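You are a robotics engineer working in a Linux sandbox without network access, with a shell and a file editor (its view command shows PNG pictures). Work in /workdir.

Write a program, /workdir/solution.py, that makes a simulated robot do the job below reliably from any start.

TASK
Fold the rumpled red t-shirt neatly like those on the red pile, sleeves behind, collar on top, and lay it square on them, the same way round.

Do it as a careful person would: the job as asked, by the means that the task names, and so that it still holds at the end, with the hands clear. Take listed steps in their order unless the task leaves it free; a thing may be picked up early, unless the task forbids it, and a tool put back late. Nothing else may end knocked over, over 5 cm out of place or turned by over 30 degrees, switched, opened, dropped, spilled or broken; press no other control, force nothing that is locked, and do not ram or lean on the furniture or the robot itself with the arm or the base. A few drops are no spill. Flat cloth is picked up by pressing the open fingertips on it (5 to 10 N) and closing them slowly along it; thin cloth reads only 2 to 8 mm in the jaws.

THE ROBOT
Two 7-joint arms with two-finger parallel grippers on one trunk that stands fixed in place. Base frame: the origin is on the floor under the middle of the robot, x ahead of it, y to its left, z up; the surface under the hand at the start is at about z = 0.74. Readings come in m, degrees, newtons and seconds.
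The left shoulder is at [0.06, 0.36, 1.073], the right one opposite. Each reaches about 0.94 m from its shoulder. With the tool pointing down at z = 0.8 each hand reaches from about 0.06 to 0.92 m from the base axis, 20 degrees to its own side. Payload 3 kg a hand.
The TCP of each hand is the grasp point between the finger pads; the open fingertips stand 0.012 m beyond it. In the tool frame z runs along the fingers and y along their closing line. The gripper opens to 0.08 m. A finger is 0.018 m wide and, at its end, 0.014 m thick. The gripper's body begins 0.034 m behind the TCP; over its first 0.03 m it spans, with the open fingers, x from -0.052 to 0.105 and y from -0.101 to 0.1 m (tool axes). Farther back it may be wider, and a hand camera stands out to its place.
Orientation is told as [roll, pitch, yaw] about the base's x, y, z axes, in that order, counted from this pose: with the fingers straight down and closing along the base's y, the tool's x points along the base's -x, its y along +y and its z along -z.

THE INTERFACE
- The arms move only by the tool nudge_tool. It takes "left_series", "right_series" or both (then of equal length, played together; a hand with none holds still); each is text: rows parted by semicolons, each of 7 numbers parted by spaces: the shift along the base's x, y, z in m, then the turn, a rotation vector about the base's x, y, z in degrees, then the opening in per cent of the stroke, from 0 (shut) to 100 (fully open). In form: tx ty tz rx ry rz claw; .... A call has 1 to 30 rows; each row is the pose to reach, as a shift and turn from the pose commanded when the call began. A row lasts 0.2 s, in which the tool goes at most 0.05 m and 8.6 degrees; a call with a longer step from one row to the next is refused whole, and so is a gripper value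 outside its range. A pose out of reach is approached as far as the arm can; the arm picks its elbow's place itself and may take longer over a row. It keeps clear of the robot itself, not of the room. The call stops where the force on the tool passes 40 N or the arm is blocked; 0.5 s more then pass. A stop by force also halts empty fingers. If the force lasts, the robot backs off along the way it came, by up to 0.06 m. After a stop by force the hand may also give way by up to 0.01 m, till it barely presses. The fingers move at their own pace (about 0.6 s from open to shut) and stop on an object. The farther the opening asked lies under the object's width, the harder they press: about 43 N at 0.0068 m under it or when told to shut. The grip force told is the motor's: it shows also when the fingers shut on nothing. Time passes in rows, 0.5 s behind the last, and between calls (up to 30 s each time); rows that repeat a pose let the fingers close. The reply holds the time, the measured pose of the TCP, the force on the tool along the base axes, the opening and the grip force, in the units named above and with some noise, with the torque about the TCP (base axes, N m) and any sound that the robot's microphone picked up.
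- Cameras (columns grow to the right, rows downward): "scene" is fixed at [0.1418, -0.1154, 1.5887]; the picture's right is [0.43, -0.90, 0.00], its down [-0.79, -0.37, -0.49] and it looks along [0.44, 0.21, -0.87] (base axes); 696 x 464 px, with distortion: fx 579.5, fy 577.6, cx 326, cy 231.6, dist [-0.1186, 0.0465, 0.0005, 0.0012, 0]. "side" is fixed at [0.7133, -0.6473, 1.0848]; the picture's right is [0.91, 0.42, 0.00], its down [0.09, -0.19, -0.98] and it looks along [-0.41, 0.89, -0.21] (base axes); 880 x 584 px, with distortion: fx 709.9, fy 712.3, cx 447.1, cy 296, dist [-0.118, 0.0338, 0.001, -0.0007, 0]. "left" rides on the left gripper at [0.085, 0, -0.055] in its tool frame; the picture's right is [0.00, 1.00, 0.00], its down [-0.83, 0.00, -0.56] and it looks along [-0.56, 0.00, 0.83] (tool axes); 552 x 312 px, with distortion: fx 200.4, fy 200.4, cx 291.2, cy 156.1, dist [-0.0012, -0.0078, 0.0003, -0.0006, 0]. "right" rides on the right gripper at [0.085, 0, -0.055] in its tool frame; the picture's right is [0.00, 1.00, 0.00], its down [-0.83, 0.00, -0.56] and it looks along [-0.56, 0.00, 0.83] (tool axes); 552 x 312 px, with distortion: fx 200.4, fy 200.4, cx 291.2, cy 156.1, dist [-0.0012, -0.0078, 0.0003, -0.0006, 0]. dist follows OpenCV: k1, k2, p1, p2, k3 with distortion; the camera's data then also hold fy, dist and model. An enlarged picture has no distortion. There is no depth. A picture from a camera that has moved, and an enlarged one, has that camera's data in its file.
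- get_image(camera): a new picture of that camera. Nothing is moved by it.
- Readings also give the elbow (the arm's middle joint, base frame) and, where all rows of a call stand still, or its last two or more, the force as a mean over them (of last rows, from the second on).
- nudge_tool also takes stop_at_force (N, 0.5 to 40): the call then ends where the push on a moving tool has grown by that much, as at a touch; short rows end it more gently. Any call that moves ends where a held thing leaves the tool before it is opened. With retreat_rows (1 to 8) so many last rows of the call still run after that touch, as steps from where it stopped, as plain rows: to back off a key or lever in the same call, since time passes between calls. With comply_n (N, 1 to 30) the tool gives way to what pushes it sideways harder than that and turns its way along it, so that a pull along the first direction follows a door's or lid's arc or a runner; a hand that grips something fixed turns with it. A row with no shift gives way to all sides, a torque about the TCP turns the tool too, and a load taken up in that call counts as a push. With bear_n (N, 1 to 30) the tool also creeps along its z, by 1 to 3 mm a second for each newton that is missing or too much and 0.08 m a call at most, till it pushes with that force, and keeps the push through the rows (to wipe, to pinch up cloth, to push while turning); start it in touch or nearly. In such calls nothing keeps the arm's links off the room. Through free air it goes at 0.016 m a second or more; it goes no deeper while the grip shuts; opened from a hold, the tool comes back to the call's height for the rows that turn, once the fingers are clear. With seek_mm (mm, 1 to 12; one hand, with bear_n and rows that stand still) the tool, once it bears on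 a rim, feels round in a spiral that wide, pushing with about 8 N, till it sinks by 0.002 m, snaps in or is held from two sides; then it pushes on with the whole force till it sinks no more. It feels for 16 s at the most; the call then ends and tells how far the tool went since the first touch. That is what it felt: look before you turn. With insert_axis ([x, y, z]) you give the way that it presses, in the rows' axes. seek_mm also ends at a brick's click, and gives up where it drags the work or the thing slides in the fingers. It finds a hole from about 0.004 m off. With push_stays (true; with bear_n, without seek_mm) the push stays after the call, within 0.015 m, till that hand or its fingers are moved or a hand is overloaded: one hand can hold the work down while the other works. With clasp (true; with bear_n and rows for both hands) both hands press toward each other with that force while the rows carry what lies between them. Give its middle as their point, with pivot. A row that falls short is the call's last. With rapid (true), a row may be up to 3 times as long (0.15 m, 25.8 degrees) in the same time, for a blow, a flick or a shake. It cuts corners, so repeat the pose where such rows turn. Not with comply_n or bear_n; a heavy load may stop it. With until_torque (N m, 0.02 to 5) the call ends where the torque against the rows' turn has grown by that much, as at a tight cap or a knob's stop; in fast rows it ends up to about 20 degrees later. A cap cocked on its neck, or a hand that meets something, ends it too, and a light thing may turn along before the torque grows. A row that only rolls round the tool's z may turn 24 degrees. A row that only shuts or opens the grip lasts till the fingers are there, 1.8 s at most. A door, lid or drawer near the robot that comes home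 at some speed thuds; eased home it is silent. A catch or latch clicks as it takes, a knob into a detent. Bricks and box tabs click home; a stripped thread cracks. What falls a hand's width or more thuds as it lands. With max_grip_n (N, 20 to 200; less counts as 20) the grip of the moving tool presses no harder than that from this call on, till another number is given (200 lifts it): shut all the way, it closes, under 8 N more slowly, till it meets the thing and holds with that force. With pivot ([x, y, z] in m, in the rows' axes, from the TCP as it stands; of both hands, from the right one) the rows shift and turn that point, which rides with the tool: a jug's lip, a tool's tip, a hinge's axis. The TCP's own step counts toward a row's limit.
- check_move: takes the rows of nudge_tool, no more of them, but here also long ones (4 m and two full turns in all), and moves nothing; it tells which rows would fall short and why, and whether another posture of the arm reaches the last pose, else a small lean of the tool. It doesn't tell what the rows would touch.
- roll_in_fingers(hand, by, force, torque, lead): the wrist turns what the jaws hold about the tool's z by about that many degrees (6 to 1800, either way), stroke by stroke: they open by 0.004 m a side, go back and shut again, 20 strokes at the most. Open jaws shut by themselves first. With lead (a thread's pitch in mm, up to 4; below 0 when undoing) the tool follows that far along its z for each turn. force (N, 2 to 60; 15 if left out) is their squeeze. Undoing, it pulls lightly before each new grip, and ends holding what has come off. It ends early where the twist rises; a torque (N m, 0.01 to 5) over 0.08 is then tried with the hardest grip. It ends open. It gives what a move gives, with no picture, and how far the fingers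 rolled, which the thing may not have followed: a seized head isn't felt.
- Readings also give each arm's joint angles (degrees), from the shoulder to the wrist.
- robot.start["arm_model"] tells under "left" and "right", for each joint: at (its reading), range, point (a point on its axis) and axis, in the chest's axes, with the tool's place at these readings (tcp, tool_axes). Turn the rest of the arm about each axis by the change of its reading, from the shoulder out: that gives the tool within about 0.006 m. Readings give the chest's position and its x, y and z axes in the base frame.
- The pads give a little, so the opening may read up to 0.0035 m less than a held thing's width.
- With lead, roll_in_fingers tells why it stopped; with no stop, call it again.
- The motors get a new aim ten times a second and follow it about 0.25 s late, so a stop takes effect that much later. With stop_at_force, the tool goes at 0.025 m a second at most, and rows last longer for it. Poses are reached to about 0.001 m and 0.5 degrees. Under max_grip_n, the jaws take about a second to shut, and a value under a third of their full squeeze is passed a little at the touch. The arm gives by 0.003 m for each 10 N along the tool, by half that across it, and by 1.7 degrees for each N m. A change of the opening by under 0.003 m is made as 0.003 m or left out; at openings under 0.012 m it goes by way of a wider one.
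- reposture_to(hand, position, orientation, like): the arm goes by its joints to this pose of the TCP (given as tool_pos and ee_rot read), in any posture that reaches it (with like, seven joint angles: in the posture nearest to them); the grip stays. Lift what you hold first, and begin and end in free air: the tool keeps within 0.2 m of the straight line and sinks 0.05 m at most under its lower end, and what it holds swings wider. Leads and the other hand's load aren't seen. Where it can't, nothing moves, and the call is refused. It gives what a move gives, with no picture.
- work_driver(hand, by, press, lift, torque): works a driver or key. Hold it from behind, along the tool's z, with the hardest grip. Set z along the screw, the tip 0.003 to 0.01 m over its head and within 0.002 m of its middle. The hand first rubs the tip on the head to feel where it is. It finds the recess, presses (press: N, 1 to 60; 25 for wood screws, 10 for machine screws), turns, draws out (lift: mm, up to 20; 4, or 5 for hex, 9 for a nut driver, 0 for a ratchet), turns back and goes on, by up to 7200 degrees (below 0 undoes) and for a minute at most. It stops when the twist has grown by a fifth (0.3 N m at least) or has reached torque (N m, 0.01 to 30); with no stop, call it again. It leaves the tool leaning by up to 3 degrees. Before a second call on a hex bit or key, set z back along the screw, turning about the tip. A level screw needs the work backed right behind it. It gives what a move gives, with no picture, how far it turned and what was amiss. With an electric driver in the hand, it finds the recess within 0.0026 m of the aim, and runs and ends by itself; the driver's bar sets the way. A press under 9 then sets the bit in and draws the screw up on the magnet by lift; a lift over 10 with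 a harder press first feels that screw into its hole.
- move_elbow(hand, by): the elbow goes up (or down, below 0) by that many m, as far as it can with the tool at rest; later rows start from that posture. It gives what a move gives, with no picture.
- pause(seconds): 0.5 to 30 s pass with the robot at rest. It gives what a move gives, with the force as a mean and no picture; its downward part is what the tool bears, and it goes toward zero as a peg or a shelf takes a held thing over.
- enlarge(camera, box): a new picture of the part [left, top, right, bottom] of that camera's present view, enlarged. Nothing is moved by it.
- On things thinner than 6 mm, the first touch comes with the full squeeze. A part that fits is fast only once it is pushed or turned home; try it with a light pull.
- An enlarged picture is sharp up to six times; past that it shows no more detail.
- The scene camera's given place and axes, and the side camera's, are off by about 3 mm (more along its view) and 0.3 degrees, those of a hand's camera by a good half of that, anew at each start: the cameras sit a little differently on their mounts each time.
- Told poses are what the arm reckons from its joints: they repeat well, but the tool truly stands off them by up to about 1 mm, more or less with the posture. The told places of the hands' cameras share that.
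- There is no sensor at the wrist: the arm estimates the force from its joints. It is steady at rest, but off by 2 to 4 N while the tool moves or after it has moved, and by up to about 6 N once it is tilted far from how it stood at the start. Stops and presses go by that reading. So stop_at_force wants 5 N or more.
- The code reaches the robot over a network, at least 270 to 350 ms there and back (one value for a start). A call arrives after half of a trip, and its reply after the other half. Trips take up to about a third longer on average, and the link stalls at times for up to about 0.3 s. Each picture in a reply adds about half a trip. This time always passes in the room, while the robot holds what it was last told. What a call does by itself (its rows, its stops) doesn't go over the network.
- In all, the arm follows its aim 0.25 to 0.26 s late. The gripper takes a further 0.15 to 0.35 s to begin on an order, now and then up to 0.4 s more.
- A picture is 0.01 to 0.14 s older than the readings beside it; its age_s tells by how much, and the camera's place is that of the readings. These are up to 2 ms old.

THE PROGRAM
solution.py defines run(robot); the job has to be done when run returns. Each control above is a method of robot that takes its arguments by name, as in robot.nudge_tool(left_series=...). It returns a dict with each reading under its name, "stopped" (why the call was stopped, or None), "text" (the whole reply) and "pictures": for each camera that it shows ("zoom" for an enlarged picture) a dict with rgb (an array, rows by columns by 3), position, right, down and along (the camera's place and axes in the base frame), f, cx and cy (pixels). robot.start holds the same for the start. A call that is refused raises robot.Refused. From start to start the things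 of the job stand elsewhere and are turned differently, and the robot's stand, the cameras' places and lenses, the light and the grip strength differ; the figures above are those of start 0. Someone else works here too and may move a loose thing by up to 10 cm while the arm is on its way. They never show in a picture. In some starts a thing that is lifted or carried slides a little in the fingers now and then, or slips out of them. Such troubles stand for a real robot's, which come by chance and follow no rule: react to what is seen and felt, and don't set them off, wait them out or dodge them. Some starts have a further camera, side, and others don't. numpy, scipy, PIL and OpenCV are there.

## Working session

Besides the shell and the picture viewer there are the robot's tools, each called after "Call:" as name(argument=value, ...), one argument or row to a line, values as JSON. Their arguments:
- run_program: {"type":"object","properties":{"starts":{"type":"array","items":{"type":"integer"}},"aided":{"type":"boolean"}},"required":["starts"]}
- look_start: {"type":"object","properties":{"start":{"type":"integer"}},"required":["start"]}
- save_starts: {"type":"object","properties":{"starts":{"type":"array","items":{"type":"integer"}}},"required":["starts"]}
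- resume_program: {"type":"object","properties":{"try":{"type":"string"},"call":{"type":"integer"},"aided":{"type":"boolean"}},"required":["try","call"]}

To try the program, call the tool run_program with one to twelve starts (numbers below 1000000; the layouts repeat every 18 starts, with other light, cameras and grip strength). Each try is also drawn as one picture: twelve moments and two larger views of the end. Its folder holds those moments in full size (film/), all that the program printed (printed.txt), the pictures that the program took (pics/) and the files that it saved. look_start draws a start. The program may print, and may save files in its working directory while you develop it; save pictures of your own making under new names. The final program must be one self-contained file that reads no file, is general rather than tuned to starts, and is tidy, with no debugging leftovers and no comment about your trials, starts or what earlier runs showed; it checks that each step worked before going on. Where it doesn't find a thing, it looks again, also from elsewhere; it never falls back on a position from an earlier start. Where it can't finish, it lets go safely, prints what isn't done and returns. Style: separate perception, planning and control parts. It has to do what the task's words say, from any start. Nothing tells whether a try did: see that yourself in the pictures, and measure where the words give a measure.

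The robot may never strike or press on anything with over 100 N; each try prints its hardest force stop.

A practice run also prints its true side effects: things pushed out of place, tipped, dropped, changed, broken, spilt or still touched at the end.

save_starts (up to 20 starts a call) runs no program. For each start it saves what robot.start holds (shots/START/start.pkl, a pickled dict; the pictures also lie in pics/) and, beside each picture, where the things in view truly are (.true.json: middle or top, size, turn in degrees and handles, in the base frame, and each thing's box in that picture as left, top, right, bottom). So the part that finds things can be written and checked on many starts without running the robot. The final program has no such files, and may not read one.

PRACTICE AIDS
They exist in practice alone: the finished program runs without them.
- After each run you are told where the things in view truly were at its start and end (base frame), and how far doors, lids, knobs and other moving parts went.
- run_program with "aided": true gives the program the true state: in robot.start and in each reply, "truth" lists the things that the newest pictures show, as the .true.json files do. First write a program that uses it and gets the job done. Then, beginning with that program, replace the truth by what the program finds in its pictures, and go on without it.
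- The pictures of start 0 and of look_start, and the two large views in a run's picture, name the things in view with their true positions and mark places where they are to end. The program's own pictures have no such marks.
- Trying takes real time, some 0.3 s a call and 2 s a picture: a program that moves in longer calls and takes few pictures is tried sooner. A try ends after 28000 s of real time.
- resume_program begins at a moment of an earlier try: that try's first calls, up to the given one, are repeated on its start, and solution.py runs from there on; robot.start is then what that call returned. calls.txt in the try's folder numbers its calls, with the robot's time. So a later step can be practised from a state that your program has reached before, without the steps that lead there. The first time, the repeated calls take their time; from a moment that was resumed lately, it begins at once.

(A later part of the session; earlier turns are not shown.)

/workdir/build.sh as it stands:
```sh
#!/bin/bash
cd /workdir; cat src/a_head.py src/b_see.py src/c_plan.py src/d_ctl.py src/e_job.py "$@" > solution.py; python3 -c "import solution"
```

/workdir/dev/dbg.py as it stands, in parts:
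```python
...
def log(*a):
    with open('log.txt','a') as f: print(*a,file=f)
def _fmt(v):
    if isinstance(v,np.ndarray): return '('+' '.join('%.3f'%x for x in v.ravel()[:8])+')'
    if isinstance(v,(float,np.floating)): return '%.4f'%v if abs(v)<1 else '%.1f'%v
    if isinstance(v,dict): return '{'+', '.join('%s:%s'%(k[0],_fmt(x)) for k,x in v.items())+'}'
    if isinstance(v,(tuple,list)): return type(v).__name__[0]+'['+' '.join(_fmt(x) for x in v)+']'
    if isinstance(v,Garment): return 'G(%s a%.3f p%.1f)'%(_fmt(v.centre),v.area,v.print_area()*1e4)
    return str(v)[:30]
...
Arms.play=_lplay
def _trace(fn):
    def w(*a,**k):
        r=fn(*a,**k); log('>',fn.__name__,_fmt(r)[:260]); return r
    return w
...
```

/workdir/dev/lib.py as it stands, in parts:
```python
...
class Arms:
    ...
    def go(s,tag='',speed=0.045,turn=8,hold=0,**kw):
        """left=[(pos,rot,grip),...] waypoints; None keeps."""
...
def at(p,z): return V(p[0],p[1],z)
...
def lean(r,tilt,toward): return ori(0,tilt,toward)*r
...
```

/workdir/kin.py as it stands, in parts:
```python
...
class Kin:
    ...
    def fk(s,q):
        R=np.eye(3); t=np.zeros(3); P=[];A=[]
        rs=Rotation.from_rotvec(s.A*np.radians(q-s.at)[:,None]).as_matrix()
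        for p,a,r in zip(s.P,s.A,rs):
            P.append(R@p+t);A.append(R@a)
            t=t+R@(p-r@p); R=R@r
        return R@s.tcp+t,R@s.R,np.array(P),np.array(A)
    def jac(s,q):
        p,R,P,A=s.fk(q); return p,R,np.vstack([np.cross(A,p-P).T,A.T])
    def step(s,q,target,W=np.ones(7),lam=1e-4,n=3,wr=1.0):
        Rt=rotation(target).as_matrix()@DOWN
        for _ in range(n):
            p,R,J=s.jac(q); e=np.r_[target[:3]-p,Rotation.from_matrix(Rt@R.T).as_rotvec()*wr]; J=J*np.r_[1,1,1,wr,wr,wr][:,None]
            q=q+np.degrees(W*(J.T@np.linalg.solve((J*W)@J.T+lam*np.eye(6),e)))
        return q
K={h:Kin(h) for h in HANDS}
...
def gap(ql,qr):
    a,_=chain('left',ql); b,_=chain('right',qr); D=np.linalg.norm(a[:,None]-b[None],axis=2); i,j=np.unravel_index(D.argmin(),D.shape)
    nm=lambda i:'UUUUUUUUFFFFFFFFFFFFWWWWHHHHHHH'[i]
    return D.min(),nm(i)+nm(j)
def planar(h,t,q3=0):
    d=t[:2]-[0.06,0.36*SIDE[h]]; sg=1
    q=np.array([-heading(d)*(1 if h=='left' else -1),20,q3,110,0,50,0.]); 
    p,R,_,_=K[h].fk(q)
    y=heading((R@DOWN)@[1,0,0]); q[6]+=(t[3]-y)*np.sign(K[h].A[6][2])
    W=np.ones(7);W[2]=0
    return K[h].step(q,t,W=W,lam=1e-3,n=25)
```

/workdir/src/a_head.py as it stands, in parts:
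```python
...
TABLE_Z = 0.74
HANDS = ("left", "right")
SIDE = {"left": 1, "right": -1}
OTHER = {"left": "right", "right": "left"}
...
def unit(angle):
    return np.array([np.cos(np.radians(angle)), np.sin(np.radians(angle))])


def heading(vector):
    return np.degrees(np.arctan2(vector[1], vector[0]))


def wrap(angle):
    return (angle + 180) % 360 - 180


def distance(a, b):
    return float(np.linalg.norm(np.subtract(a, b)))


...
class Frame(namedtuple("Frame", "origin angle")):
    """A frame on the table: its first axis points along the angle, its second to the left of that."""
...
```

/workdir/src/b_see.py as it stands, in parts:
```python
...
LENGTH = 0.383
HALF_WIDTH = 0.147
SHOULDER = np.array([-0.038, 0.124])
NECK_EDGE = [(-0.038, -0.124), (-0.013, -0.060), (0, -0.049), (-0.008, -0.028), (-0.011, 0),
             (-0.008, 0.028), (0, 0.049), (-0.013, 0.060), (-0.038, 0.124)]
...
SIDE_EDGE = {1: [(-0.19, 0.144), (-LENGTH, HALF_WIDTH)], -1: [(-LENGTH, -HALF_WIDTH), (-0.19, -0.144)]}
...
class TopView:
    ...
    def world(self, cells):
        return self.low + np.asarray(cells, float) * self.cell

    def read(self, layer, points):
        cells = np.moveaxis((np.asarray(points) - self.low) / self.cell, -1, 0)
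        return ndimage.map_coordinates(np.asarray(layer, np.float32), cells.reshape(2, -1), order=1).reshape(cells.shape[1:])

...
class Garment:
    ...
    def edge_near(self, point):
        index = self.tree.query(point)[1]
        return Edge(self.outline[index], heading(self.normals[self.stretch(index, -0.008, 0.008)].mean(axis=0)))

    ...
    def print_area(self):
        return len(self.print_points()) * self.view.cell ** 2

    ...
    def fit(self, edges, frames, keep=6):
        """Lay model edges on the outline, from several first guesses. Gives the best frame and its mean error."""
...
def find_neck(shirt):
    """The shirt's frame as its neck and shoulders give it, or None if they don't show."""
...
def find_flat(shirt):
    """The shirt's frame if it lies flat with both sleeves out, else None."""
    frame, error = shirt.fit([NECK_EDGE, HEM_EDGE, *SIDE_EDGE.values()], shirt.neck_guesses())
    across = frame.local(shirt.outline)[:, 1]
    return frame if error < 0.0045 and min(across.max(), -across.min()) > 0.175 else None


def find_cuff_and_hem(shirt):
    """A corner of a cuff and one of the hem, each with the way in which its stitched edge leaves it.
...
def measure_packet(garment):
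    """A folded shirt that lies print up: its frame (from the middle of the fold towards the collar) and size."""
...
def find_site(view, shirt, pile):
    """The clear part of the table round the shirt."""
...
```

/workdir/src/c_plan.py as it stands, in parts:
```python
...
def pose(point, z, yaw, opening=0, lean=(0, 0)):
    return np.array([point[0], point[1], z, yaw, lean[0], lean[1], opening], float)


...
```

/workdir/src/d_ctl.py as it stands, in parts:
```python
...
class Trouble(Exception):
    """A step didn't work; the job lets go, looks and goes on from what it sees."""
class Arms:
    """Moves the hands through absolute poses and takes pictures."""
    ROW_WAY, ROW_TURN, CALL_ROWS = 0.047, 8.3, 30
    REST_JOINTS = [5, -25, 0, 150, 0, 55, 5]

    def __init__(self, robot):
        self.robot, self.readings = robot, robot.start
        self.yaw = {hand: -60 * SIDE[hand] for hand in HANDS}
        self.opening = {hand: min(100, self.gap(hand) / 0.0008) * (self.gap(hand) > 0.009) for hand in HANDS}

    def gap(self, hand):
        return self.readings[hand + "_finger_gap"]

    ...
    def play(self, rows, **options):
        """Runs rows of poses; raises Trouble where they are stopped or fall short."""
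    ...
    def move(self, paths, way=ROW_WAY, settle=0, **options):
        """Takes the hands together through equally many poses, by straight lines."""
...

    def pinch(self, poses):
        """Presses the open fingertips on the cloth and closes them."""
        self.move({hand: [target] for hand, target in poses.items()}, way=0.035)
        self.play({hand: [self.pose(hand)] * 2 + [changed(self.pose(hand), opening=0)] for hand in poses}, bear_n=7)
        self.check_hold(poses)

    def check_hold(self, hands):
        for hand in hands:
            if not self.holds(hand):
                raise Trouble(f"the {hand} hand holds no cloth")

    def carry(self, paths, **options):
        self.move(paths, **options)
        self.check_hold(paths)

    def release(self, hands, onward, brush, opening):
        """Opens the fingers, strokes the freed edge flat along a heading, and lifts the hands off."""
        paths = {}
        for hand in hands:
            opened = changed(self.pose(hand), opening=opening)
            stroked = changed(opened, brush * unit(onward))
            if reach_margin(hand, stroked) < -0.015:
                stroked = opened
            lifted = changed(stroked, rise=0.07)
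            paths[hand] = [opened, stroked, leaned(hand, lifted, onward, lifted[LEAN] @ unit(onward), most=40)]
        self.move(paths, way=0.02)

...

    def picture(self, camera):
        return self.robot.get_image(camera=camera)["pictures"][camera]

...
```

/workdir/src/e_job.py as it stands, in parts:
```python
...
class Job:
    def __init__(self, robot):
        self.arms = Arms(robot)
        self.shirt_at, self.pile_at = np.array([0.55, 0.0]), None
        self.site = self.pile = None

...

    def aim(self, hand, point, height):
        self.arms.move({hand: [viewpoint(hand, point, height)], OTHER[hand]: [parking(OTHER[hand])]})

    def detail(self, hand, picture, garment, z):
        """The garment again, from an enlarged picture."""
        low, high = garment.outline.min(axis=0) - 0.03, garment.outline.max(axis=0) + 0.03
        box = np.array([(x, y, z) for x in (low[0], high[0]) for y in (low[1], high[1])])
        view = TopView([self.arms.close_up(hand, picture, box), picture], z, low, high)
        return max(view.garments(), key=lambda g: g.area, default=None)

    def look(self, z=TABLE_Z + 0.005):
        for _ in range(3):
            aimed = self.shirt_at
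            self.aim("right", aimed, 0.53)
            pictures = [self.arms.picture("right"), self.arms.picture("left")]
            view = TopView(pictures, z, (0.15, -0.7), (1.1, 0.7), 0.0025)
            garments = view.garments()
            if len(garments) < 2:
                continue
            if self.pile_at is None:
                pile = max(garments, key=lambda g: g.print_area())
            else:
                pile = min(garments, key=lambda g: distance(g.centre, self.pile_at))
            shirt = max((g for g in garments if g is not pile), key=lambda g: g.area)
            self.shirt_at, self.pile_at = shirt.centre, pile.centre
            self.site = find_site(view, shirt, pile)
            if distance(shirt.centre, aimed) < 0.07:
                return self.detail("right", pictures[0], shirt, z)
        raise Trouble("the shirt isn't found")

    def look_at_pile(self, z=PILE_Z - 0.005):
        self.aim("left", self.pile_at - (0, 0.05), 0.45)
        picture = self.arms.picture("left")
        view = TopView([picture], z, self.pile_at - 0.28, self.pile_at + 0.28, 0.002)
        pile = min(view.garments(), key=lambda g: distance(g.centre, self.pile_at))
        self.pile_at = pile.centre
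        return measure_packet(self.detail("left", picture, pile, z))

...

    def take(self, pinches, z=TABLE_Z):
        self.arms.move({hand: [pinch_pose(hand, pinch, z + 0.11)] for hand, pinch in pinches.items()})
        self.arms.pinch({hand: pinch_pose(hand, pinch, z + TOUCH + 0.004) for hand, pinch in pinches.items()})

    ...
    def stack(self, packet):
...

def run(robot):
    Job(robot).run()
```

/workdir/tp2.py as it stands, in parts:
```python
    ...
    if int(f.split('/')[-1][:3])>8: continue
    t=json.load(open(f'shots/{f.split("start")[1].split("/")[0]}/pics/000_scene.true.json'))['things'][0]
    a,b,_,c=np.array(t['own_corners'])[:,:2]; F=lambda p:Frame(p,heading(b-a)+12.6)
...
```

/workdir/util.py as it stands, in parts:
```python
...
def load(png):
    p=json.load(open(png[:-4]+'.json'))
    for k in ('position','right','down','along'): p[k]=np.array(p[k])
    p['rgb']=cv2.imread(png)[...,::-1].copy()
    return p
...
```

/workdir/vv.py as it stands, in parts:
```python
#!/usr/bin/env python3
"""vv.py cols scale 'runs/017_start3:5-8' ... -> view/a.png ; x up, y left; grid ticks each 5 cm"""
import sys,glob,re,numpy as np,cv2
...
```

```bash
cd /workdir && cat > /tmp/k4.py <<'E'
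exec(open('/workdir/kin.py').read())
def swiv(h,t,ang):
    q=planar(h,t)
    if ang==0: return q
    for _ in range(200):
        p,R,J=K[h].jac(q); n=np.linalg.svd(J)[2][-1]
        P=K[h].fk(q)[2]; ax=P[4]-P[1]; ax/=np.linalg.norm(ax); e=P[3]-P[1]; e-=ax*(e@ax); side=np.cross([0,0,1],ax); side/=np.linalg.norm(side); up=np.cross(ax,side)
        cur=np.degrees(np.arctan2(e@side*SIDE[h],e@up))
        if abs(cur-ang)<3: break
        d=(K[h].fk(q+n)[2][3]-P[3])@(side*SIDE[h]*np.cos(np.radians(cur))-up*np.sin(np.radians(cur)))
        q=K[h].step(q+n*np.sign(d)*np.sign(ang-cur)*4,t,n=1)
    return q
def run(paths,sw={'left':0,'right':0}):
    q={h:swiv(h,paths[h][0],sw[h]) for h in HANDS}; g=(9,''); ey=0; err=0; lim=99; q4=180
    for k in range(len(paths['left'])):
        for f in np.linspace(0,1,3):
            for h in HANDS:
                t=paths[h][max(k-1,0)]*(1-f)+f*paths[h][k]; q[h]=K[h].step(q[h],t,n=3,lam=1e-3)
                err=max(err,np.linalg.norm(K[h].fk(q[h])[0]-t[:3])); lim=min(lim,(q[h]-K[h].rng[:,0]).min(),(K[h].rng[:,1]-q[h]).min()); q4=min(q4,q[h][3])
            g=min(g,gap(q['left'],q['right'])); ey=max(ey,K['left'].fk(q['left'])[2][3][1])
    return 'gap %.3f %s ey %.2f err %.3f lim %.0f q4 %.0f'%(*g,ey,err,lim,q4)
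def radial(h,p): return heading(np.asarray(p)-[0.06,0.36*SIDE[h]])
def path(h,F,pts,lean):
    r=radial(h,F.world(pts[0][:2]))
    return [pose(F.world(p[:2]),p[2],r-180*SIDE[h],0,lean*unit(r)) for p in pts]
if __name__=='__main__':
  for x0,yr in [(0.255,-0.39),(0.305,-0.43),(0.355,-0.335),(0.455,-0.435)]:
    for th in (0,15,30):
        F=Frame(np.zeros(2),180-th); pts=F.world([(0,.05),(0,-.05),(-.038,.124),(-.038,-.124),(-.1,.2),(-.1,-.2),(-.383,.147),(-.383,-.147)])
        o=np.array([max(x0+0.005,0.29)-pts[:,0].min(), max(yr+0.05,-0.33)-pts[:,1].min()]); F=Frame(o,180-th)
        for s in (-1,1):
          for sw in (0,40):
            far=F.world((-.372,s*.14)); lf=float(np.clip((np.linalg.norm(far-[.06,-.36])-0.76)*250,0,30))
            P={'left':path('left',F,[(-.12,s*.2,.755),(-.12,s*.085,.85),(-.12,-s*.02,.765)],25),
               'right':path('right',F,[(-.372,s*.14,.755),(-.372,s*.085,.8),(-.372,s*.04,.76)],lf)}
            print(x0,th,o.round(2),'side',s,'sw',sw,'lf %.0f'%lf,run(P,{'left':0,'right':sw}))
E
python3 /tmp/k4.py
```

```text
0.255 0 [ 0.29 -0.13] side -1 sw 0 lf 0 gap 0.196 WF ey 0.21 err 0.000 lim 3 q4 85
0.255 0 [ 0.29 -0.13] side -1 sw 40 lf 0 gap 0.245 HF ey 0.21 err 0.000 lim 3 q4 82
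0.255 0 [ 0.29 -0.13] side 1 sw 0 lf 0 gap 0.170 WF ey 0.18 err 0.000 lim 16 q4 85
0.255 0 [ 0.29 -0.13] side 1 sw 40 lf 0 gap 0.215 WF ey 0.18 err 0.000 lim 16 q4 85
0.255 15 [ 0.3  -0.09] side -1 sw 0 lf 0 gap 0.224 WF ey 0.22 err 0.000 lim 9 q4 84
0.255 15 [ 0.3  -0.09] side -1 sw 40 lf 0 gap 0.273 HF ey 0.22 err 0.000 lim 9 q4 81
0.255 15 [ 0.3  -0.09] side 1 sw 0 lf 0 gap 0.204 WF ey 0.19 err 0.000 lim 12 q4 95
0.255 15 [ 0.3  -0.09] side 1 sw 40 lf 0 gap 0.259 HF ey 0.19 err 0.000 lim 12 q4 95
0.255 30 [ 0.32 -0.01] side -1 sw 0 lf 0 gap 0.253 HF ey 0.24 err 0.000 lim 12 q4 84
0.255 30 [ 0.32 -0.01] side -1 sw 40 lf 0 gap 0.277 HH ey 0.24 err 0.000 lim 12 q4 81
0.255 30 [ 0.32 -0.01] side 1 sw 0 lf 0 gap 0.240 HF ey 0.22 err 0.000 lim 11 q4 115
0.255 30 [ 0.32 -0.01] side 1 sw 40 lf 0 gap 0.273 HH ey 0.22 err 0.000 lim 11 q4 114
0.305 0 [ 0.31 -0.13] side -1 sw 0 lf 0 gap 0.190 WF ey 0.21 err 0.000 lim 5 q4 79
0.305 0 [ 0.31 -0.13] side -1 sw 40 lf 0 gap 0.237 HF ey 0.21 err 0.000 lim 5 q4 77
0.305 0 [ 0.31 -0.13] side 1 sw 0 lf 0 gap 0.166 WF ey 0.18 err 0.000 lim 16 q4 82
0.305 0 [ 0.31 -0.13] side 1 sw 40 lf 0 gap 0.209 WF ey 0.18 err 0.000 lim 16 q4 82
0.305 15 [ 0.32 -0.09] side -1 sw 0 lf 0 gap 0.218 WF ey 0.22 err 0.000 lim 11 q4 78
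0.305 15 [ 0.32 -0.09] side -1 sw 40 lf 0 gap 0.268 HF ey 0.22 err 0.000 lim 11 q4 75
0.305 15 [ 0.32 -0.09] side 1 sw 0 lf 0 gap 0.202 WF ey 0.19 err 0.000 lim 11 q4 93
0.305 15 [ 0.32 -0.09] side 1 sw 40 lf 0 gap 0.254 HF ey 0.19 err 0.000 lim 11 q4 93
0.305 30 [ 0.34 -0.01] side -1 sw 0 lf 0 gap 0.250 HF ey 0.24 err 0.000 lim 15 q4 78
0.305 30 [ 0.34 -0.01] side -1 sw 40 lf 0 gap 0.277 HH ey 0.24 err 0.000 lim 15 q4 75
0.305 30 [ 0.34 -0.01] side 1 sw 0 lf 0 gap 0.239 HF ey 0.22 err 0.000 lim 10 q4 113
0.305 30 [ 0.34 -0.01] side 1 sw 40 lf 0 gap 0.273 HH ey 0.22 err 0.000 lim 10 q4 110
0.355 0 [ 0.36 -0.09] side -1 sw 0 lf 7 gap 0.168 WF ey 0.24 err 0.000 lim 7 q4 61
0.355 0 [ 0.36 -0.09] side -1 sw 40 lf 7 gap 0.213 HF ey 0.24 err 0.000 lim 7 q4 59
0.355 0 [ 0.36 -0.09] side 1 sw 0 lf 0 gap 0.160 WF ey 0.20 err 0.000 lim 14 q4 84
0.355 0 [ 0.36 -0.09] side 1 sw 40 lf 0 gap 0.198 WF ey 0.20 err 0.000 lim 14 q4 81
0.355 15 [ 0.37 -0.04] side -1 sw 0 lf 8 gap 0.199 WF ey 0.25 err 0.000 lim 13 q4 61
0.355 15 [ 0.37 -0.04] side -1 sw 40 lf 8 gap 0.246 HF ey 0.25 err 0.000 lim 13 q4 59
0.355 15 [ 0.37 -0.04] side 1 sw 0 lf 0 gap 0.200 WF ey 0.22 err 0.000 lim 10 q4 92
0.355 15 [ 0.37 -0.04] side 1 sw 40 lf 0 gap 0.250 HF ey 0.22 err 0.000 lim 10 q4 88
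0.355 30 [0.39 0.03] side -1 sw 0 lf 8 gap 0.236 HF ey 0.26 err 0.000 lim 18 q4 61
0.355 30 [0.39 0.03] side -1 sw 40 lf 8 gap 0.268 HH ey 0.26 err 0.000 lim 18 q4 59
0.355 30 [0.39 0.03] side 1 sw 0 lf 0 gap 0.243 HF ey 0.25 err 0.000 lim 10 q4 101
0.355 30 [0.39 0.03] side 1 sw 40 lf 0 gap 0.274 HH ey 0.25 err 0.000 lim 10 q4 97
0.455 0 [ 0.46 -0.13] side -1 sw 0 lf 24 gap 0.109 WF ey 0.23 err 0.000 lim 20 q4 45
0.455 0 [ 0.46 -0.13] side -1 sw 40 lf 24 gap 0.152 HF ey 0.23 err 0.000 lim 14 q4 41
0.455 0 [ 0.46 -0.13] side 1 sw 0 lf 4 gap 0.109 WF ey 0.19 err 0.000 lim 12 q4 37
0.455 0 [ 0.46 -0.13] side 1 sw 40 lf 4 gap 0.128 WF ey 0.19 err 0.000 lim 12 q4 37
0.455 15 [ 0.47 -0.09] side -1 sw 0 lf 26 gap 0.144 HF ey 0.24 err 0.000 lim 16 q4 39
0.455 15 [ 0.47 -0.09] side -1 sw 40 lf 26 gap 0.190 HF ey 0.24 err 0.000 lim 10 q4 35
0.455 15 [ 0.47 -0.09] side 1 sw 0 lf 0 gap 0.160 WF ey 0.20 err 0.000 lim 9 q4 57
0.455 15 [ 0.47 -0.09] side 1 sw 40 lf 0 gap 0.194 WF ey 0.20 err 0.000 lim 9 q4 55
0.455 30 [ 0.49 -0.01] side -1 sw 0 lf 27 gap 0.186 HF ey 0.25 err 0.000 lim 14 q4 36
0.455 30 [ 0.49 -0.01] side -1 sw 40 lf 27 gap 0.235 HF ey 0.25 err 0.000 lim 8 q4 31
0.455 30 [ 0.49 -0.01] side 1 sw 0 lf 0 gap 0.218 WF ey 0.23 err 0.000 lim 7 q4 73
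0.455 30 [ 0.49 -0.01] side 1 sw 40 lf 0 gap 0.267 HF ey 0.23 err 0.000 lim 7 q4 70
```

```bash
cd /workdir && python3 - <<'E'
import json,glob,cv2,numpy as np
tiles=[];names={}
for s in range(18):
    for f in sorted(glob.glob(f'shots/{s}/pics/*.true.json')):
        for o in json.load(open(f))['things']:
            names.setdefault(o['name'],set()).add(s)
            if o['name']=='bar rest' and 'box' in o and len(tiles)<8:
                im=cv2.imread(f.replace('.true.json','.png')); l,t,r,b=o['box']; m=40
                c=im[max(0,t-m):b+m,max(0,l-m):r+m]; k=min(400/c.shape[1],300/c.shape[0]); c=cv2.resize(c,None,fx=k,fy=k,interpolation=cv2.INTER_CUBIC)
                T=np.zeros((300,400,3),np.uint8); T[:c.shape[0],:c.shape[1]]=c[:300,:400]; cv2.putText(T,f[6:-10],(3,14),0,.45,(0,255,255)); tiles.append(T)
            if o['name']=='cork strip' and s==3: print(o)
print(names)
while len(tiles)%3: tiles.append(np.zeros((300,400,3),np.uint8))
cv2.imwrite('view/a.png',np.vstack([np.hstack(tiles[i:i+3]) for i in range(0,len(tiles),3)]))
E
```

```text
{'name': 'cork strip', 'centre': [0.472, -0.503, 0.755], 'size': [0.224, 0.022, 0.006], 'yaw': 0.0, 'tilt': 0, 'foot_top_z': [0.752, 0.758]}
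{'name': 'cork strip', 'centre': [0.472, -0.503, 0.755], 'size': [0.224, 0.022, 0.006], 'yaw': 0.0, 'tilt': 0, 'foot_top_z': [0.752, 0.758], 'box': [92, -22, 162, 111]}
{'name': 'cork strip', 'centre': [0.472, -0.503, 0.755], 'size': [0.224, 0.022, 0.006], 'yaw': 0.0, 'tilt': 0, 'foot_top_z': [0.752, 0.758]}
{'name': 'cork strip', 'centre': [0.472, -0.503, 0.755], 'size': [0.224, 0.022, 0.006], 'yaw': 0.0, 'tilt': 0, 'foot_top_z': [0.752, 0.758]}
{'red t-shirt': {0, 1, 2, 3, 4, 5, 6, 7, 8, 9, 10, 11, 12, 13, 14, 15, 16, 17}, 'folded red t-shirt': {0, 1, 2, 3, 4, 5, 6, 7, 8, 9, 10, 11, 12, 13, 14, 15, 16, 17}, 'red clamp bar': {0, 1, 2, 3, 4, 5, 6, 7, 8, 9, 10, 11, 12, 13, 14, 15, 16, 17}, 'bar rest': {0, 1, 2, 3, 4, 5, 6, 7, 8, 9, 10, 11, 12, 13, 14, 15, 16, 17}, 'cork strip': {1, 2, 3, 4, 5, 6, 7, 8, 9, 10, 11, 12, 13, 14, 15, 16, 17}}
```

View /workdir/view/a.png

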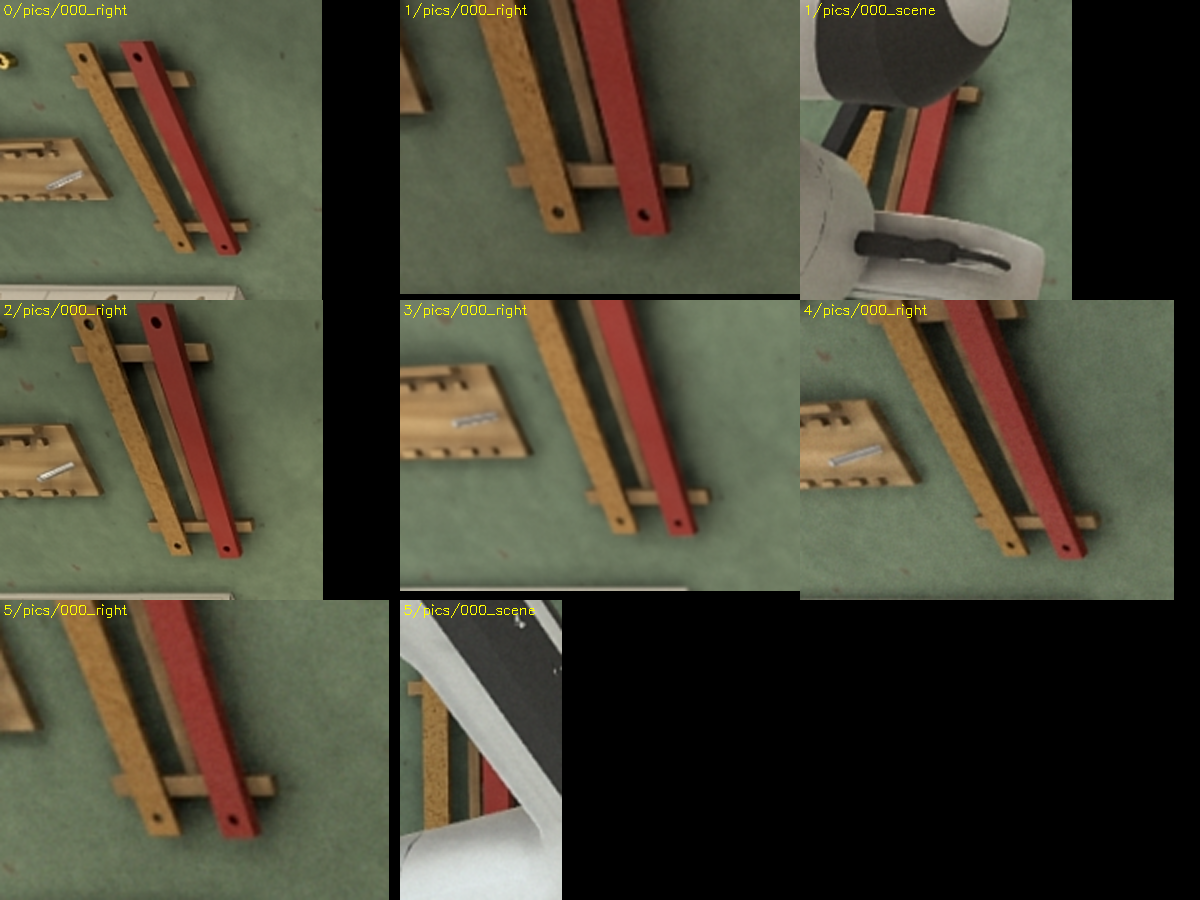

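```bash
cd /workdir && cat > src/c_plan.py <<'E'
# ---------------------------------------------------------------------------------------------------------------------
# Planning
# ---------------------------------------------------------------------------------------------------------------------

# A pose is an array: the place of the TCP, the yaw, the fingers' lean as a level vector, and the opening in per cent.
PLACE, HEIGHT, YAW, LEAN, OPENING = slice(0, 3), 2, 3, slice(4, 6), 6

TOUCH = 0.018           # height of the TCP from which a pinch starts to press
BITE = 0.006            # a pinch closes this far inside the cloth's edge
TIP = 0.024             # the cloth that a pinch takes into the jaws
PINCH_OPENING = 42
CAMERA = np.array([-0.085, 0, 0.055])       # from the TCP of an upright hand with no yaw
SIDE_BY_SIDE = {"left": -90, "right": 90}   # yaws at which the hands close along x, cameras apart
ROBOT_SHOULDER = {hand: np.array([0.06, 0.36 * SIDE[hand], 1.073]) for hand in HANDS}
LOW_REACH, HIGH_REACH, INNER_REACH = 0.85, 0.89, 0.33

# The shirt is folded with its collar near on the left, so that neither arm has to reach over the other hand.
FOLDING_ANGLE = 150

# A two-handed or one-handed move with cloth: where each hand pinches, its path, and the heading it leaves along.
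Move = namedtuple("Move", "pinches paths onward")


def pose(point, z, yaw, opening=0, lean=(0, 0)):
    return np.array([point[0], point[1], z, yaw, lean[0], lean[1], opening], float)


def changed(start, shift=(0, 0), rise=0, opening=None):
    end = start + np.r_[shift, rise, 0, 0, 0, 0]
    if opening is not None:
        end[OPENING] = opening
    return end


def rotation(target):
    lean_x, lean_y = target[LEAN]
    return Rotation.from_rotvec([lean_y, -lean_x, 0], degrees=True) * Rotation.from_euler("z", target[YAW], degrees=True)


def bearing(hand, point):
    return heading(point[:2] - ROBOT_SHOULDER[hand][:2])


def reach_margin(hand, target):
    """How far the wrist stays from both ends of the arm's reach; negative beyond them."""
    back = rotation(target).apply([0, 0, 1])
    flange = target[PLACE] + 0.207 * back - ROBOT_SHOULDER[hand]
    wrist = np.hypot(flange @ back, np.linalg.norm(np.cross(flange, back)) - 0.088)
    return min(0.702 - wrist, wrist - 0.245)


def posture(hand, target):
    """Joint angles with the elbow straight above the arm, where it keeps clear of the room."""
    direction = bearing(hand, target)
    return [-SIDE[hand] * direction, 15, 0, 120, 0, 45, SIDE[hand] * (target[YAW] - direction)]


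def leaned(hand, target, toward, wish=0, least=-15, most=25):
    """The pose with its fingers leaning along a heading, as near to the wished angle as reach allows."""
    options = [pose(target, target[HEIGHT], target[YAW], target[OPENING], angle * unit(toward))
               for angle in sorted(np.arange(least, most + 1, 2.5), key=lambda a: abs(a - wish))]
    return max(options, key=lambda option: min(reach_margin(hand, option), 0))


def reachable(hand, target, most=30):
    return leaned(hand, target, bearing(hand, target), most=most)


def closing_yaw(hand, point, line, near):
    """The yaw within the wrist's range at which the fingers close along a line, nearest to a given yaw."""
    yaws = wrap(line - 90) + np.arange(-360, 361, 180)
    wrist = SIDE[hand] * (yaws - bearing(hand, point))
    return min(yaws[(wrist > -198) & (wrist < 105)], key=lambda yaw: abs(yaw - near))


def pinch_pose(hand, point, line, near_yaw, wish=0, z=TABLE_Z):
    """A pinch that closes along a line. The hand leans only about that line, so that both fingertips touch; at the
    end of its reach it also turns the line."""
    options = []
    for turn in (0, 15, -15, 30, -30, 45, -45):
        yaw = closing_yaw(hand, point, line + turn, near_yaw)
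        camera_inward = abs(wrap(yaw - bearing(hand, point))) < 90
        options.append(leaned(hand, pose(point, z + TOUCH, yaw, PINCH_OPENING), yaw + 180 * (not camera_inward),
                              wish, most=15 if camera_inward else 25))
    return max(options, key=lambda option: min(reach_margin(hand, option), 0))


def pair_pinches(points, lines):
    """Pinches for both hands that will be side by side once their line is turned along y. A hand that has the other
    arm reaching past it leans back."""
    turn = wrap(90 - heading(points["left"] - points["right"]))
    return {hand: pinch_pose(hand, points[hand], lines[hand], SIDE_BY_SIDE[hand] - turn,
                             15 if -SIDE[hand] * turn > 40 else 0) for hand in HANDS}


def viewpoint(hand, point, height):
    """A pose from which the hand's camera looks down on a point, past the open fingers."""
    target = pose((0, 0), 0, SIDE_BY_SIDE[hand], 100, (0, 15 * SIDE[hand]))
    target[PLACE] = at(point + (0, 0.06 * SIDE[hand]), TABLE_Z + height) - rotation(target).apply(CAMERA)
    target[0] = max(target[0], 0.36)
    while reach_margin(hand, target) < 0 and target[0] > 0.36:
        target[0] -= 0.01
    return target


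def parking(hand):
    return pose((0.42, 0.32 * SIDE[hand]), 1.16, SIDE_BY_SIDE[hand], 100)


def best_frame(site, angles, footprint, reaches):
    """Where a footprint lies clear on the table with some of its points (hand, point, limit) in reach. The first of
    the angles is preferred."""
    origins = np.stack(np.meshgrid(np.arange(0.2, 0.9, 0.005), np.arange(-0.4, 0.4, 0.005)), axis=-1).reshape(-1, 2)
    options = []
    for angle in angles:
        turned = Frame(0, angle)
        low, high = origins + turned.world(footprint).min(axis=0), origins + turned.world(footprint).max(axis=0)
        clearance = np.minimum(low[:, 1] - site.right, site.left - high[:, 1])
        cost = (np.maximum(site.near + 0.015 - low[:, 0], 0) + 2 * np.maximum(0.03 - clearance, 0)
                + 0.1 * np.maximum(0.07 - clearance, 0) + 0.0003 * abs(angle - angles[0]))
        for hand, point, limit in reaches:
            way = np.linalg.norm(origins + turned.world(point) - ROBOT_SHOULDER[hand][:2], axis=1)
            cost += 3 * np.maximum(way - limit, 0) + 3 * np.maximum(INNER_REACH - way, 0) + 0.02 * way ** 4
        cost += np.maximum(0.28 - low[:, 0], 0)
        options.append((cost.min(), Frame(origins[cost.argmin()], angle)))
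    return min(options, key=lambda option: option[0])[1]


def lay_profile(drop):
    """Way gone and height over the surface for a hand that lays down what hangs from it."""
    return [(0, drop + 0.045), (0, drop + 0.005), (0.035, drop - 0.055), (drop - 0.068, 0.06), (drop + 0.01, 0.022)]


def lay_pose(hand, point, height, turn):
    return reachable(hand, pose(point, TABLE_Z + height, SIDE_BY_SIDE[hand] + turn), most=30 if height < 0.1 else 60)


def plan_side_hang(cuff, hem, site):
    """Hangs the shirt by a cuff and a hem corner and lays it out away from the robot."""
    cuff_hand = "left" if cuff.point[1] > hem.point[1] else "right"
    hem_hand, side = OTHER[cuff_hand], SIDE[cuff_hand]
    pinches = pair_pinches({cuff_hand: cuff.point + 0.011 * unit(cuff.along) + BITE * unit(cuff.inward),
                            hem_hand: hem.point + 0.008 * unit(hem.along) + 0.009 * unit(hem.inward)},
                           {cuff_hand: cuff.inward, hem_hand: hem.along})
    profile = lay_profile(0.425)
    travel = profile[-1][0]
    footprint = np.array([(0.045, -0.09), (0.11, 0), (0.28, 0.07), (0.47, 0.01), (0.38, -0.30), (0.11, -0.24)]) * (1, side)
    frame = best_frame(site, side * np.array([20, 10, 0]), footprint,
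                       [(cuff_hand, (0, 0), HIGH_REACH), (cuff_hand, footprint[3], LOW_REACH),
                        (hem_hand, footprint[4], LOW_REACH), (hem_hand, footprint[1], LOW_REACH)])
    paths = {cuff_hand: [lay_pose(cuff_hand, frame.world((way, 0)), height, frame.angle) for way, height in profile],
             hem_hand: [lay_pose(hem_hand, frame.world((way - 0.09 * way / travel, -0.288 * side)),
                                 height - 0.05 * (1 - way / travel), frame.angle) for way, height in profile]}
    return Move(pinches, paths, frame.angle)


def plan_shoulder_hang(shirt, frame, face_down, site):
    """Hangs the shirt by its shoulders and lays it face down, where it is to be folded if its hands' sides allow."""
    toward_robot = abs(wrap(frame.angle - (180 if face_down else 0))) < 110
    left_side = -1 if toward_robot == face_down else 1
    edges = {hand: shirt.edge_near(frame.world(SHOULDER * (1, left_side * SIDE[hand]))) for hand in HANDS}
    points = {hand: edge.point - BITE * unit(edge.outward) for hand, edge in edges.items()}
    pinches = pair_pinches(points, {hand: edge.outward for hand, edge in edges.items()})
    across = distance(*points.values()) / 2 + 0.004
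    footprint = [(along, side * out) for side in (1, -1) for along, out in
                 [(0, 0.05), SHOULDER, (-0.11, 0.21), (-LENGTH, HALF_WIDTH)]]
    goal = best_frame(site, FOLDING_ANGLE + np.array([0, 5, 10]), footprint,
                      [("left", (-LENGTH, -across), HIGH_REACH), ("right", (-LENGTH + 0.04, -HALF_WIDTH), LOW_REACH),
                       ("left", (-0.12, 0.2), LOW_REACH), ("right", (0, across), LOW_REACH)])
    profile = lay_profile(0.345)
    first, sense = (-LENGTH - 0.022, 1) if toward_robot else (0.01, -1)
    paths = {hand: [lay_pose(hand, goal.world((first + sense * way, -SIDE[hand] * across)), height, goal.angle - 180)
                    for way, height in profile] for hand in HANDS}
    return Move(pinches, paths, goal.angle + 180 * (not toward_robot))


def arc(hand, start, point, height, rise):
    """Poses that carry a pinched edge over a fold to a point."""
    poses = []
    for angle in np.linspace(0, np.pi, 9)[1:]:
        step = (1 - np.cos(angle)) / 2 * (at(point, TABLE_Z + height) - start[PLACE])
        target = changed(start, step[:2], step[2] + rise * np.sin(angle), 0)
        poses.append(target if reach_margin(hand, target) >= 0 else reachable(hand, target))
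    return poses


P = dict(side_rise=0.72, side_z=0.026, side_extra=0.0, side_brush=0.01, side_open=25, half_rise=0.75, half_z=0.026,
         half_brush=0.01, half_open=15)


def plan_side_fold(shirt, frame, side, half_width):
    """Folds one side over the back, by its sleeve and its hem corner."""
    local = frame.local(shirt.outline) * (1, side)
    sleeve = local[(local[:, 0] > -0.17) & (local[:, 0] < -0.105)]
    corner = frame.world((-LENGTH, side * HALF_WIDTH))
    up = np.clip(0.014 + 1.5 * (distance(corner, ROBOT_SHOULDER["right"][:2]) - LOW_REACH), 0.014, 0.07)
    hem = frame.local(shirt.edge_near(frame.world((-LENGTH + up, side * (HALF_WIDTH + 0.01)))).point) * (1, side)
    pinches, paths = {}, {}
    for hand, (along, across), near_yaw, wish in (("left", sleeve[sleeve[:, 1].argmax()], frame.angle - 180, 10),
                                                  ("right", hem, frame.angle, 0)):
        flap = across - half_width
        pinches[hand] = pinch_pose(hand, frame.world((along, side * (across - BITE))), frame.angle + 90, near_yaw, wish)
        goal = frame.world((along, side * (half_width - flap + TIP - P['side_extra'])))
        paths[hand] = arc(hand, pinches[hand], goal, P['side_z'], P['side_rise'] * (flap - 0.012))
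    return Move(pinches, paths, frame.angle - 90 * side)


def plan_half_fold(strip, frame, length):
    """Folds the collar end over the hem, by the shoulders. A strip whose hem is out of reach is drawn nearer first."""
    local = frame.local(strip.outline)
    top = local[(local[:, 0] > -0.08) & (local[:, 0] < -0.035), 1]
    draw = max(0, distance(frame.world((-0.34, -0.07)), ROBOT_SHOULDER["left"][:2]) - 0.78)
    pinches, paths = {}, {}
    for hand in HANDS:
        side = -SIDE[hand]
        corner = frame.world((-0.015, side * max(np.max(side * top) - 0.016, 0.06)))
        along, across = frame.local(strip.edge_near(corner).point)
        pinches[hand] = pinch_pose(hand, frame.world((along - BITE, across)), frame.angle,
                                   SIDE_BY_SIDE[hand] + frame.angle - 180)
        drawn = changed(pinches[hand], draw * unit(frame.angle), 0.004, 0)
        goal = frame.world((draw - 2 * length - along + TIP, across))
        paths[hand] = [drawn] + arc(hand, drawn, goal, P['half_z'], P['half_rise'] * (length - 0.03))
    return Move(pinches, paths, frame.angle + 180)


E
python3 - <<'E'
import re
p='/workdir/src/d_ctl.py'; s=open(p).read()
s=s.replace('''    REST_JOINTS = [5, -25, 0, 150, 0, 55, 5]
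''','')
a=s.index('    def pinch(self'); b=s.index('    def check_hold')
s=s[:a]+'''    def go(self, hand, target):
        """Takes a hand through free air to a pose, with its elbow up."""
        if np.abs(self.pose(hand) - target)[:OPENING] @ [1, 1, 1, 0.001, 0.001, 0.001] > 0.008:
            try:
                self.readings = self.robot.reposture_to(
                    hand=hand, position=target[PLACE].tolist(), like=[float(q) for q in posture(hand, target)],
                    orientation=rotation(target).as_euler("xyz", degrees=True).tolist())
            except self.robot.Refused as refusal:
                raise Trouble(f"the {hand} arm finds no way: {refusal}") from refusal
            self.yaw[hand] = target[YAW]
            if self.readings["stopped"]:
                raise Trouble(f"a move was stopped: {self.readings['stopped']}")

    def open(self, hands, opening):
        rows = {hand: [changed(self.pose(hand), opening=opening)] for hand in hands if self.opening[hand] != opening}
        if rows:
            self.play(rows)

    def pinch(self, poses):
        """Presses the open fingertips on the cloth and closes them."""
        self.open(poses, PINCH_OPENING)
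        self.move({hand: [target] for hand, target in poses.items()}, way=0.035)
        self.play({hand: [self.pose(hand)] * 2 + [changed(self.pose(hand), opening=0)] for hand in poses}, bear_n=7)
        self.check_hold(poses)

'''+s[b:]
a=s.index('    def release(self'); b=s.index('    def picture')
s=s[:a]+'''    def release(self, hands, onward, brush, opening):
        """Opens the fingers, strokes the freed edge flat along a heading, and lifts the hands off."""
        paths = {}
        for hand in hands:
            opened = changed(self.pose(hand), opening=opening)
            paths[hand] = [opened] + [target if reach_margin(hand, target) >= 0 else reachable(hand, target)
                                      for target in (changed(opened, brush * unit(onward), rise) for rise in (0, 0.09))]
        self.move(paths, way=0.02)

'''+s[b:]
open(p,'w').write(s)
p='/workdir/src/e_job.py'; s=open(p).read()
a=s.index('    def aim'); b=s.index('    def detail')
s=s[:a]+'''    def aim(self, hand, point, height):
        self.arms.go(OTHER[hand], parking(OTHER[hand]))
        self.arms.go(hand, viewpoint(hand, point, height))
        self.arms.open([hand], 100)

'''+s[b:]
s=s.replace('np.array([0.55, 0.0])','np.array([0.55, -0.03])').replace('''            self.site = find_site(view, shirt, pile)
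''','''            self.site = (self.site or find_site(view, shirt, pile))._replace(left=pile.outline[:, 1].min())
''').replace("distance(shirt.centre, aimed) < 0.07","distance(shirt.centre, aimed) < 0.09")
a=s.index('    def take'); b=s.index('def run(robot)')
s=s[:a]+'''    def take(self, pinches):
        for hand in sorted(pinches, reverse=True):
            self.arms.go(hand, changed(pinches[hand], rise=0.09))
        self.arms.pinch(pinches)

    def hang_and_lay(self, move):
        arms, paths = self.arms, move.paths
        self.take(move.pinches)
        inward = (paths["right"][0] - paths["left"][0])[:2] * 0.055
        arms.carry({hand: [changed(arms.pose(hand), rise=0.11), changed(paths[hand][0], SIDE[hand] * inward)]
                    for hand in HANDS})
        arms.carry({hand: paths[hand][:1] for hand in HANDS}, way=0.008, settle=3)
        arms.carry({hand: paths[hand][1:] for hand in HANDS}, way=0.03)
        self.shirt_at = np.mean([path[k][:2] for path in paths.values() for k in (0, -1)], axis=0)
        arms.release(HANDS, move.onward, 0.03, 15)

    def fold(self, move, brush, opening):
        self.take(move.pinches)
        self.arms.carry(move.paths, way=0.03)
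        self.arms.release(HANDS, move.onward, brush, opening)

    def flatten(self):
        for _ in range(5):
            shirt = self.look()
            face_down = shirt.print_area() < 0.0002
            frame = find_flat(shirt)
            if frame and face_down and abs(wrap(frame.angle - FOLDING_ANGLE)) < 15:
                return shirt, frame
            frame = find_neck(shirt)
            if frame:
                self.hang_and_lay(plan_shoulder_hang(shirt, frame, face_down, self.site))
            else:
                self.hang_and_lay(plan_side_hang(*find_cuff_and_hem(shirt), self.site))
        raise Trouble("the shirt doesn't lie flat")

    def run(self):
        self.look()
        self.pile = self.look_at_pile()
        shirt, frame = self.flatten()
        self.fold(plan_side_fold(shirt, frame, 1, 0.083), P['side_brush'], P['side_open'])
        shirt = self.look()
        frame, _ = shirt.fit([NECK_EDGE[:-2], [(-LENGTH, 0.05), (-LENGTH, -HALF_WIDTH)], SIDE_EDGE[-1]], [frame])
        self.fold(plan_side_fold(shirt, frame, -1, 0.083), P['side_brush'], P['side_open'])
        shirt = self.look()
        frame, _ = shirt.fit([NECK_EDGE[1:-1], [(-LENGTH, 0.07), (-LENGTH, -0.07)]], [frame])
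        self.fold(plan_half_fold(shirt, frame, 0.19), P['half_brush'], P['half_open'])
        self.shirt_at = frame.world((-0.75 * LENGTH, 0))
        self.packet = measure_packet(self.look(TABLE_Z + 0.012))


'''+s[b:]
open(p,'w').write(s)
p='/workdir/dev/dbg.py'; s=open(p).read()
s=s.replace('''def _trace(fn):''','''_go=Arms.go
def _lgo(s,h,t):
    t0=s.readings['time_s']
    try: _go(s,h,t)
    finally:
        l=s.readings; f=lambda v,n=3:' '.join('%.*f'%(n,x) for x in v)
        if l['time_s']!=t0:
            log('[go] t=%.1f real=%.0f %s'%(l['time_s'],_time.time()-_T0,l['stopped'] or ''))
            log('   ',h[0],f(l[h+'_tool_pos']),'|',f(s.pose(h)[3:6],0),'| F',f(l[h+'_wrist_force'],0),'| gap %.1f'%(l[h+'_finger_gap']*1e3),'| el',f(l[h+'_elbow'],2),'| q',f(l[h+'_joint angles'],0))
            extra=[x for x in l['text'].split('\\n') if not x.startswith(('left_','right_','time_s','chest','left joints','right joints','stopped in'))]
            if extra: log('    !!',extra)
Arms.go=_lgo
def _trace(fn):''').replace("_fmt(r)[:260]","_fmt(r)[:200]")
s+='''
_run=Job.run
def _lrun(s):
    try: _run(s)
    except Exception as e:
        log('EXC',_tb.format_exc()[-900:]); print('EXC',repr(e)[:150])
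Job.run=_lrun
'''
open(p,'w').write(s)
E
./build.sh dev/dbg.py; cat dev/lib.py | grep -n -A8 'def which'
```

```text
84:def which(robot):
85-    p=robot.start['pictures']['scene']['position']
86-    return min(FP,key=lambda k:np.linalg.norm(p-FP[k]))
87-def pair(c,z,th,w,tilt=0):
88-    """two hands w apart, centred at c, closing along heading th, cameras outward"""
89-    n=U(th+90)
90-    return (at(c,z)+n*w/2,ori(th-90,tilt,th)),(at(c,z)-n*w/2,ori(th+90,tilt,th))
91-def both(seq):
92-    return dict(left=[s[0] for s in seq],right=[s[1] for s in seq])
```

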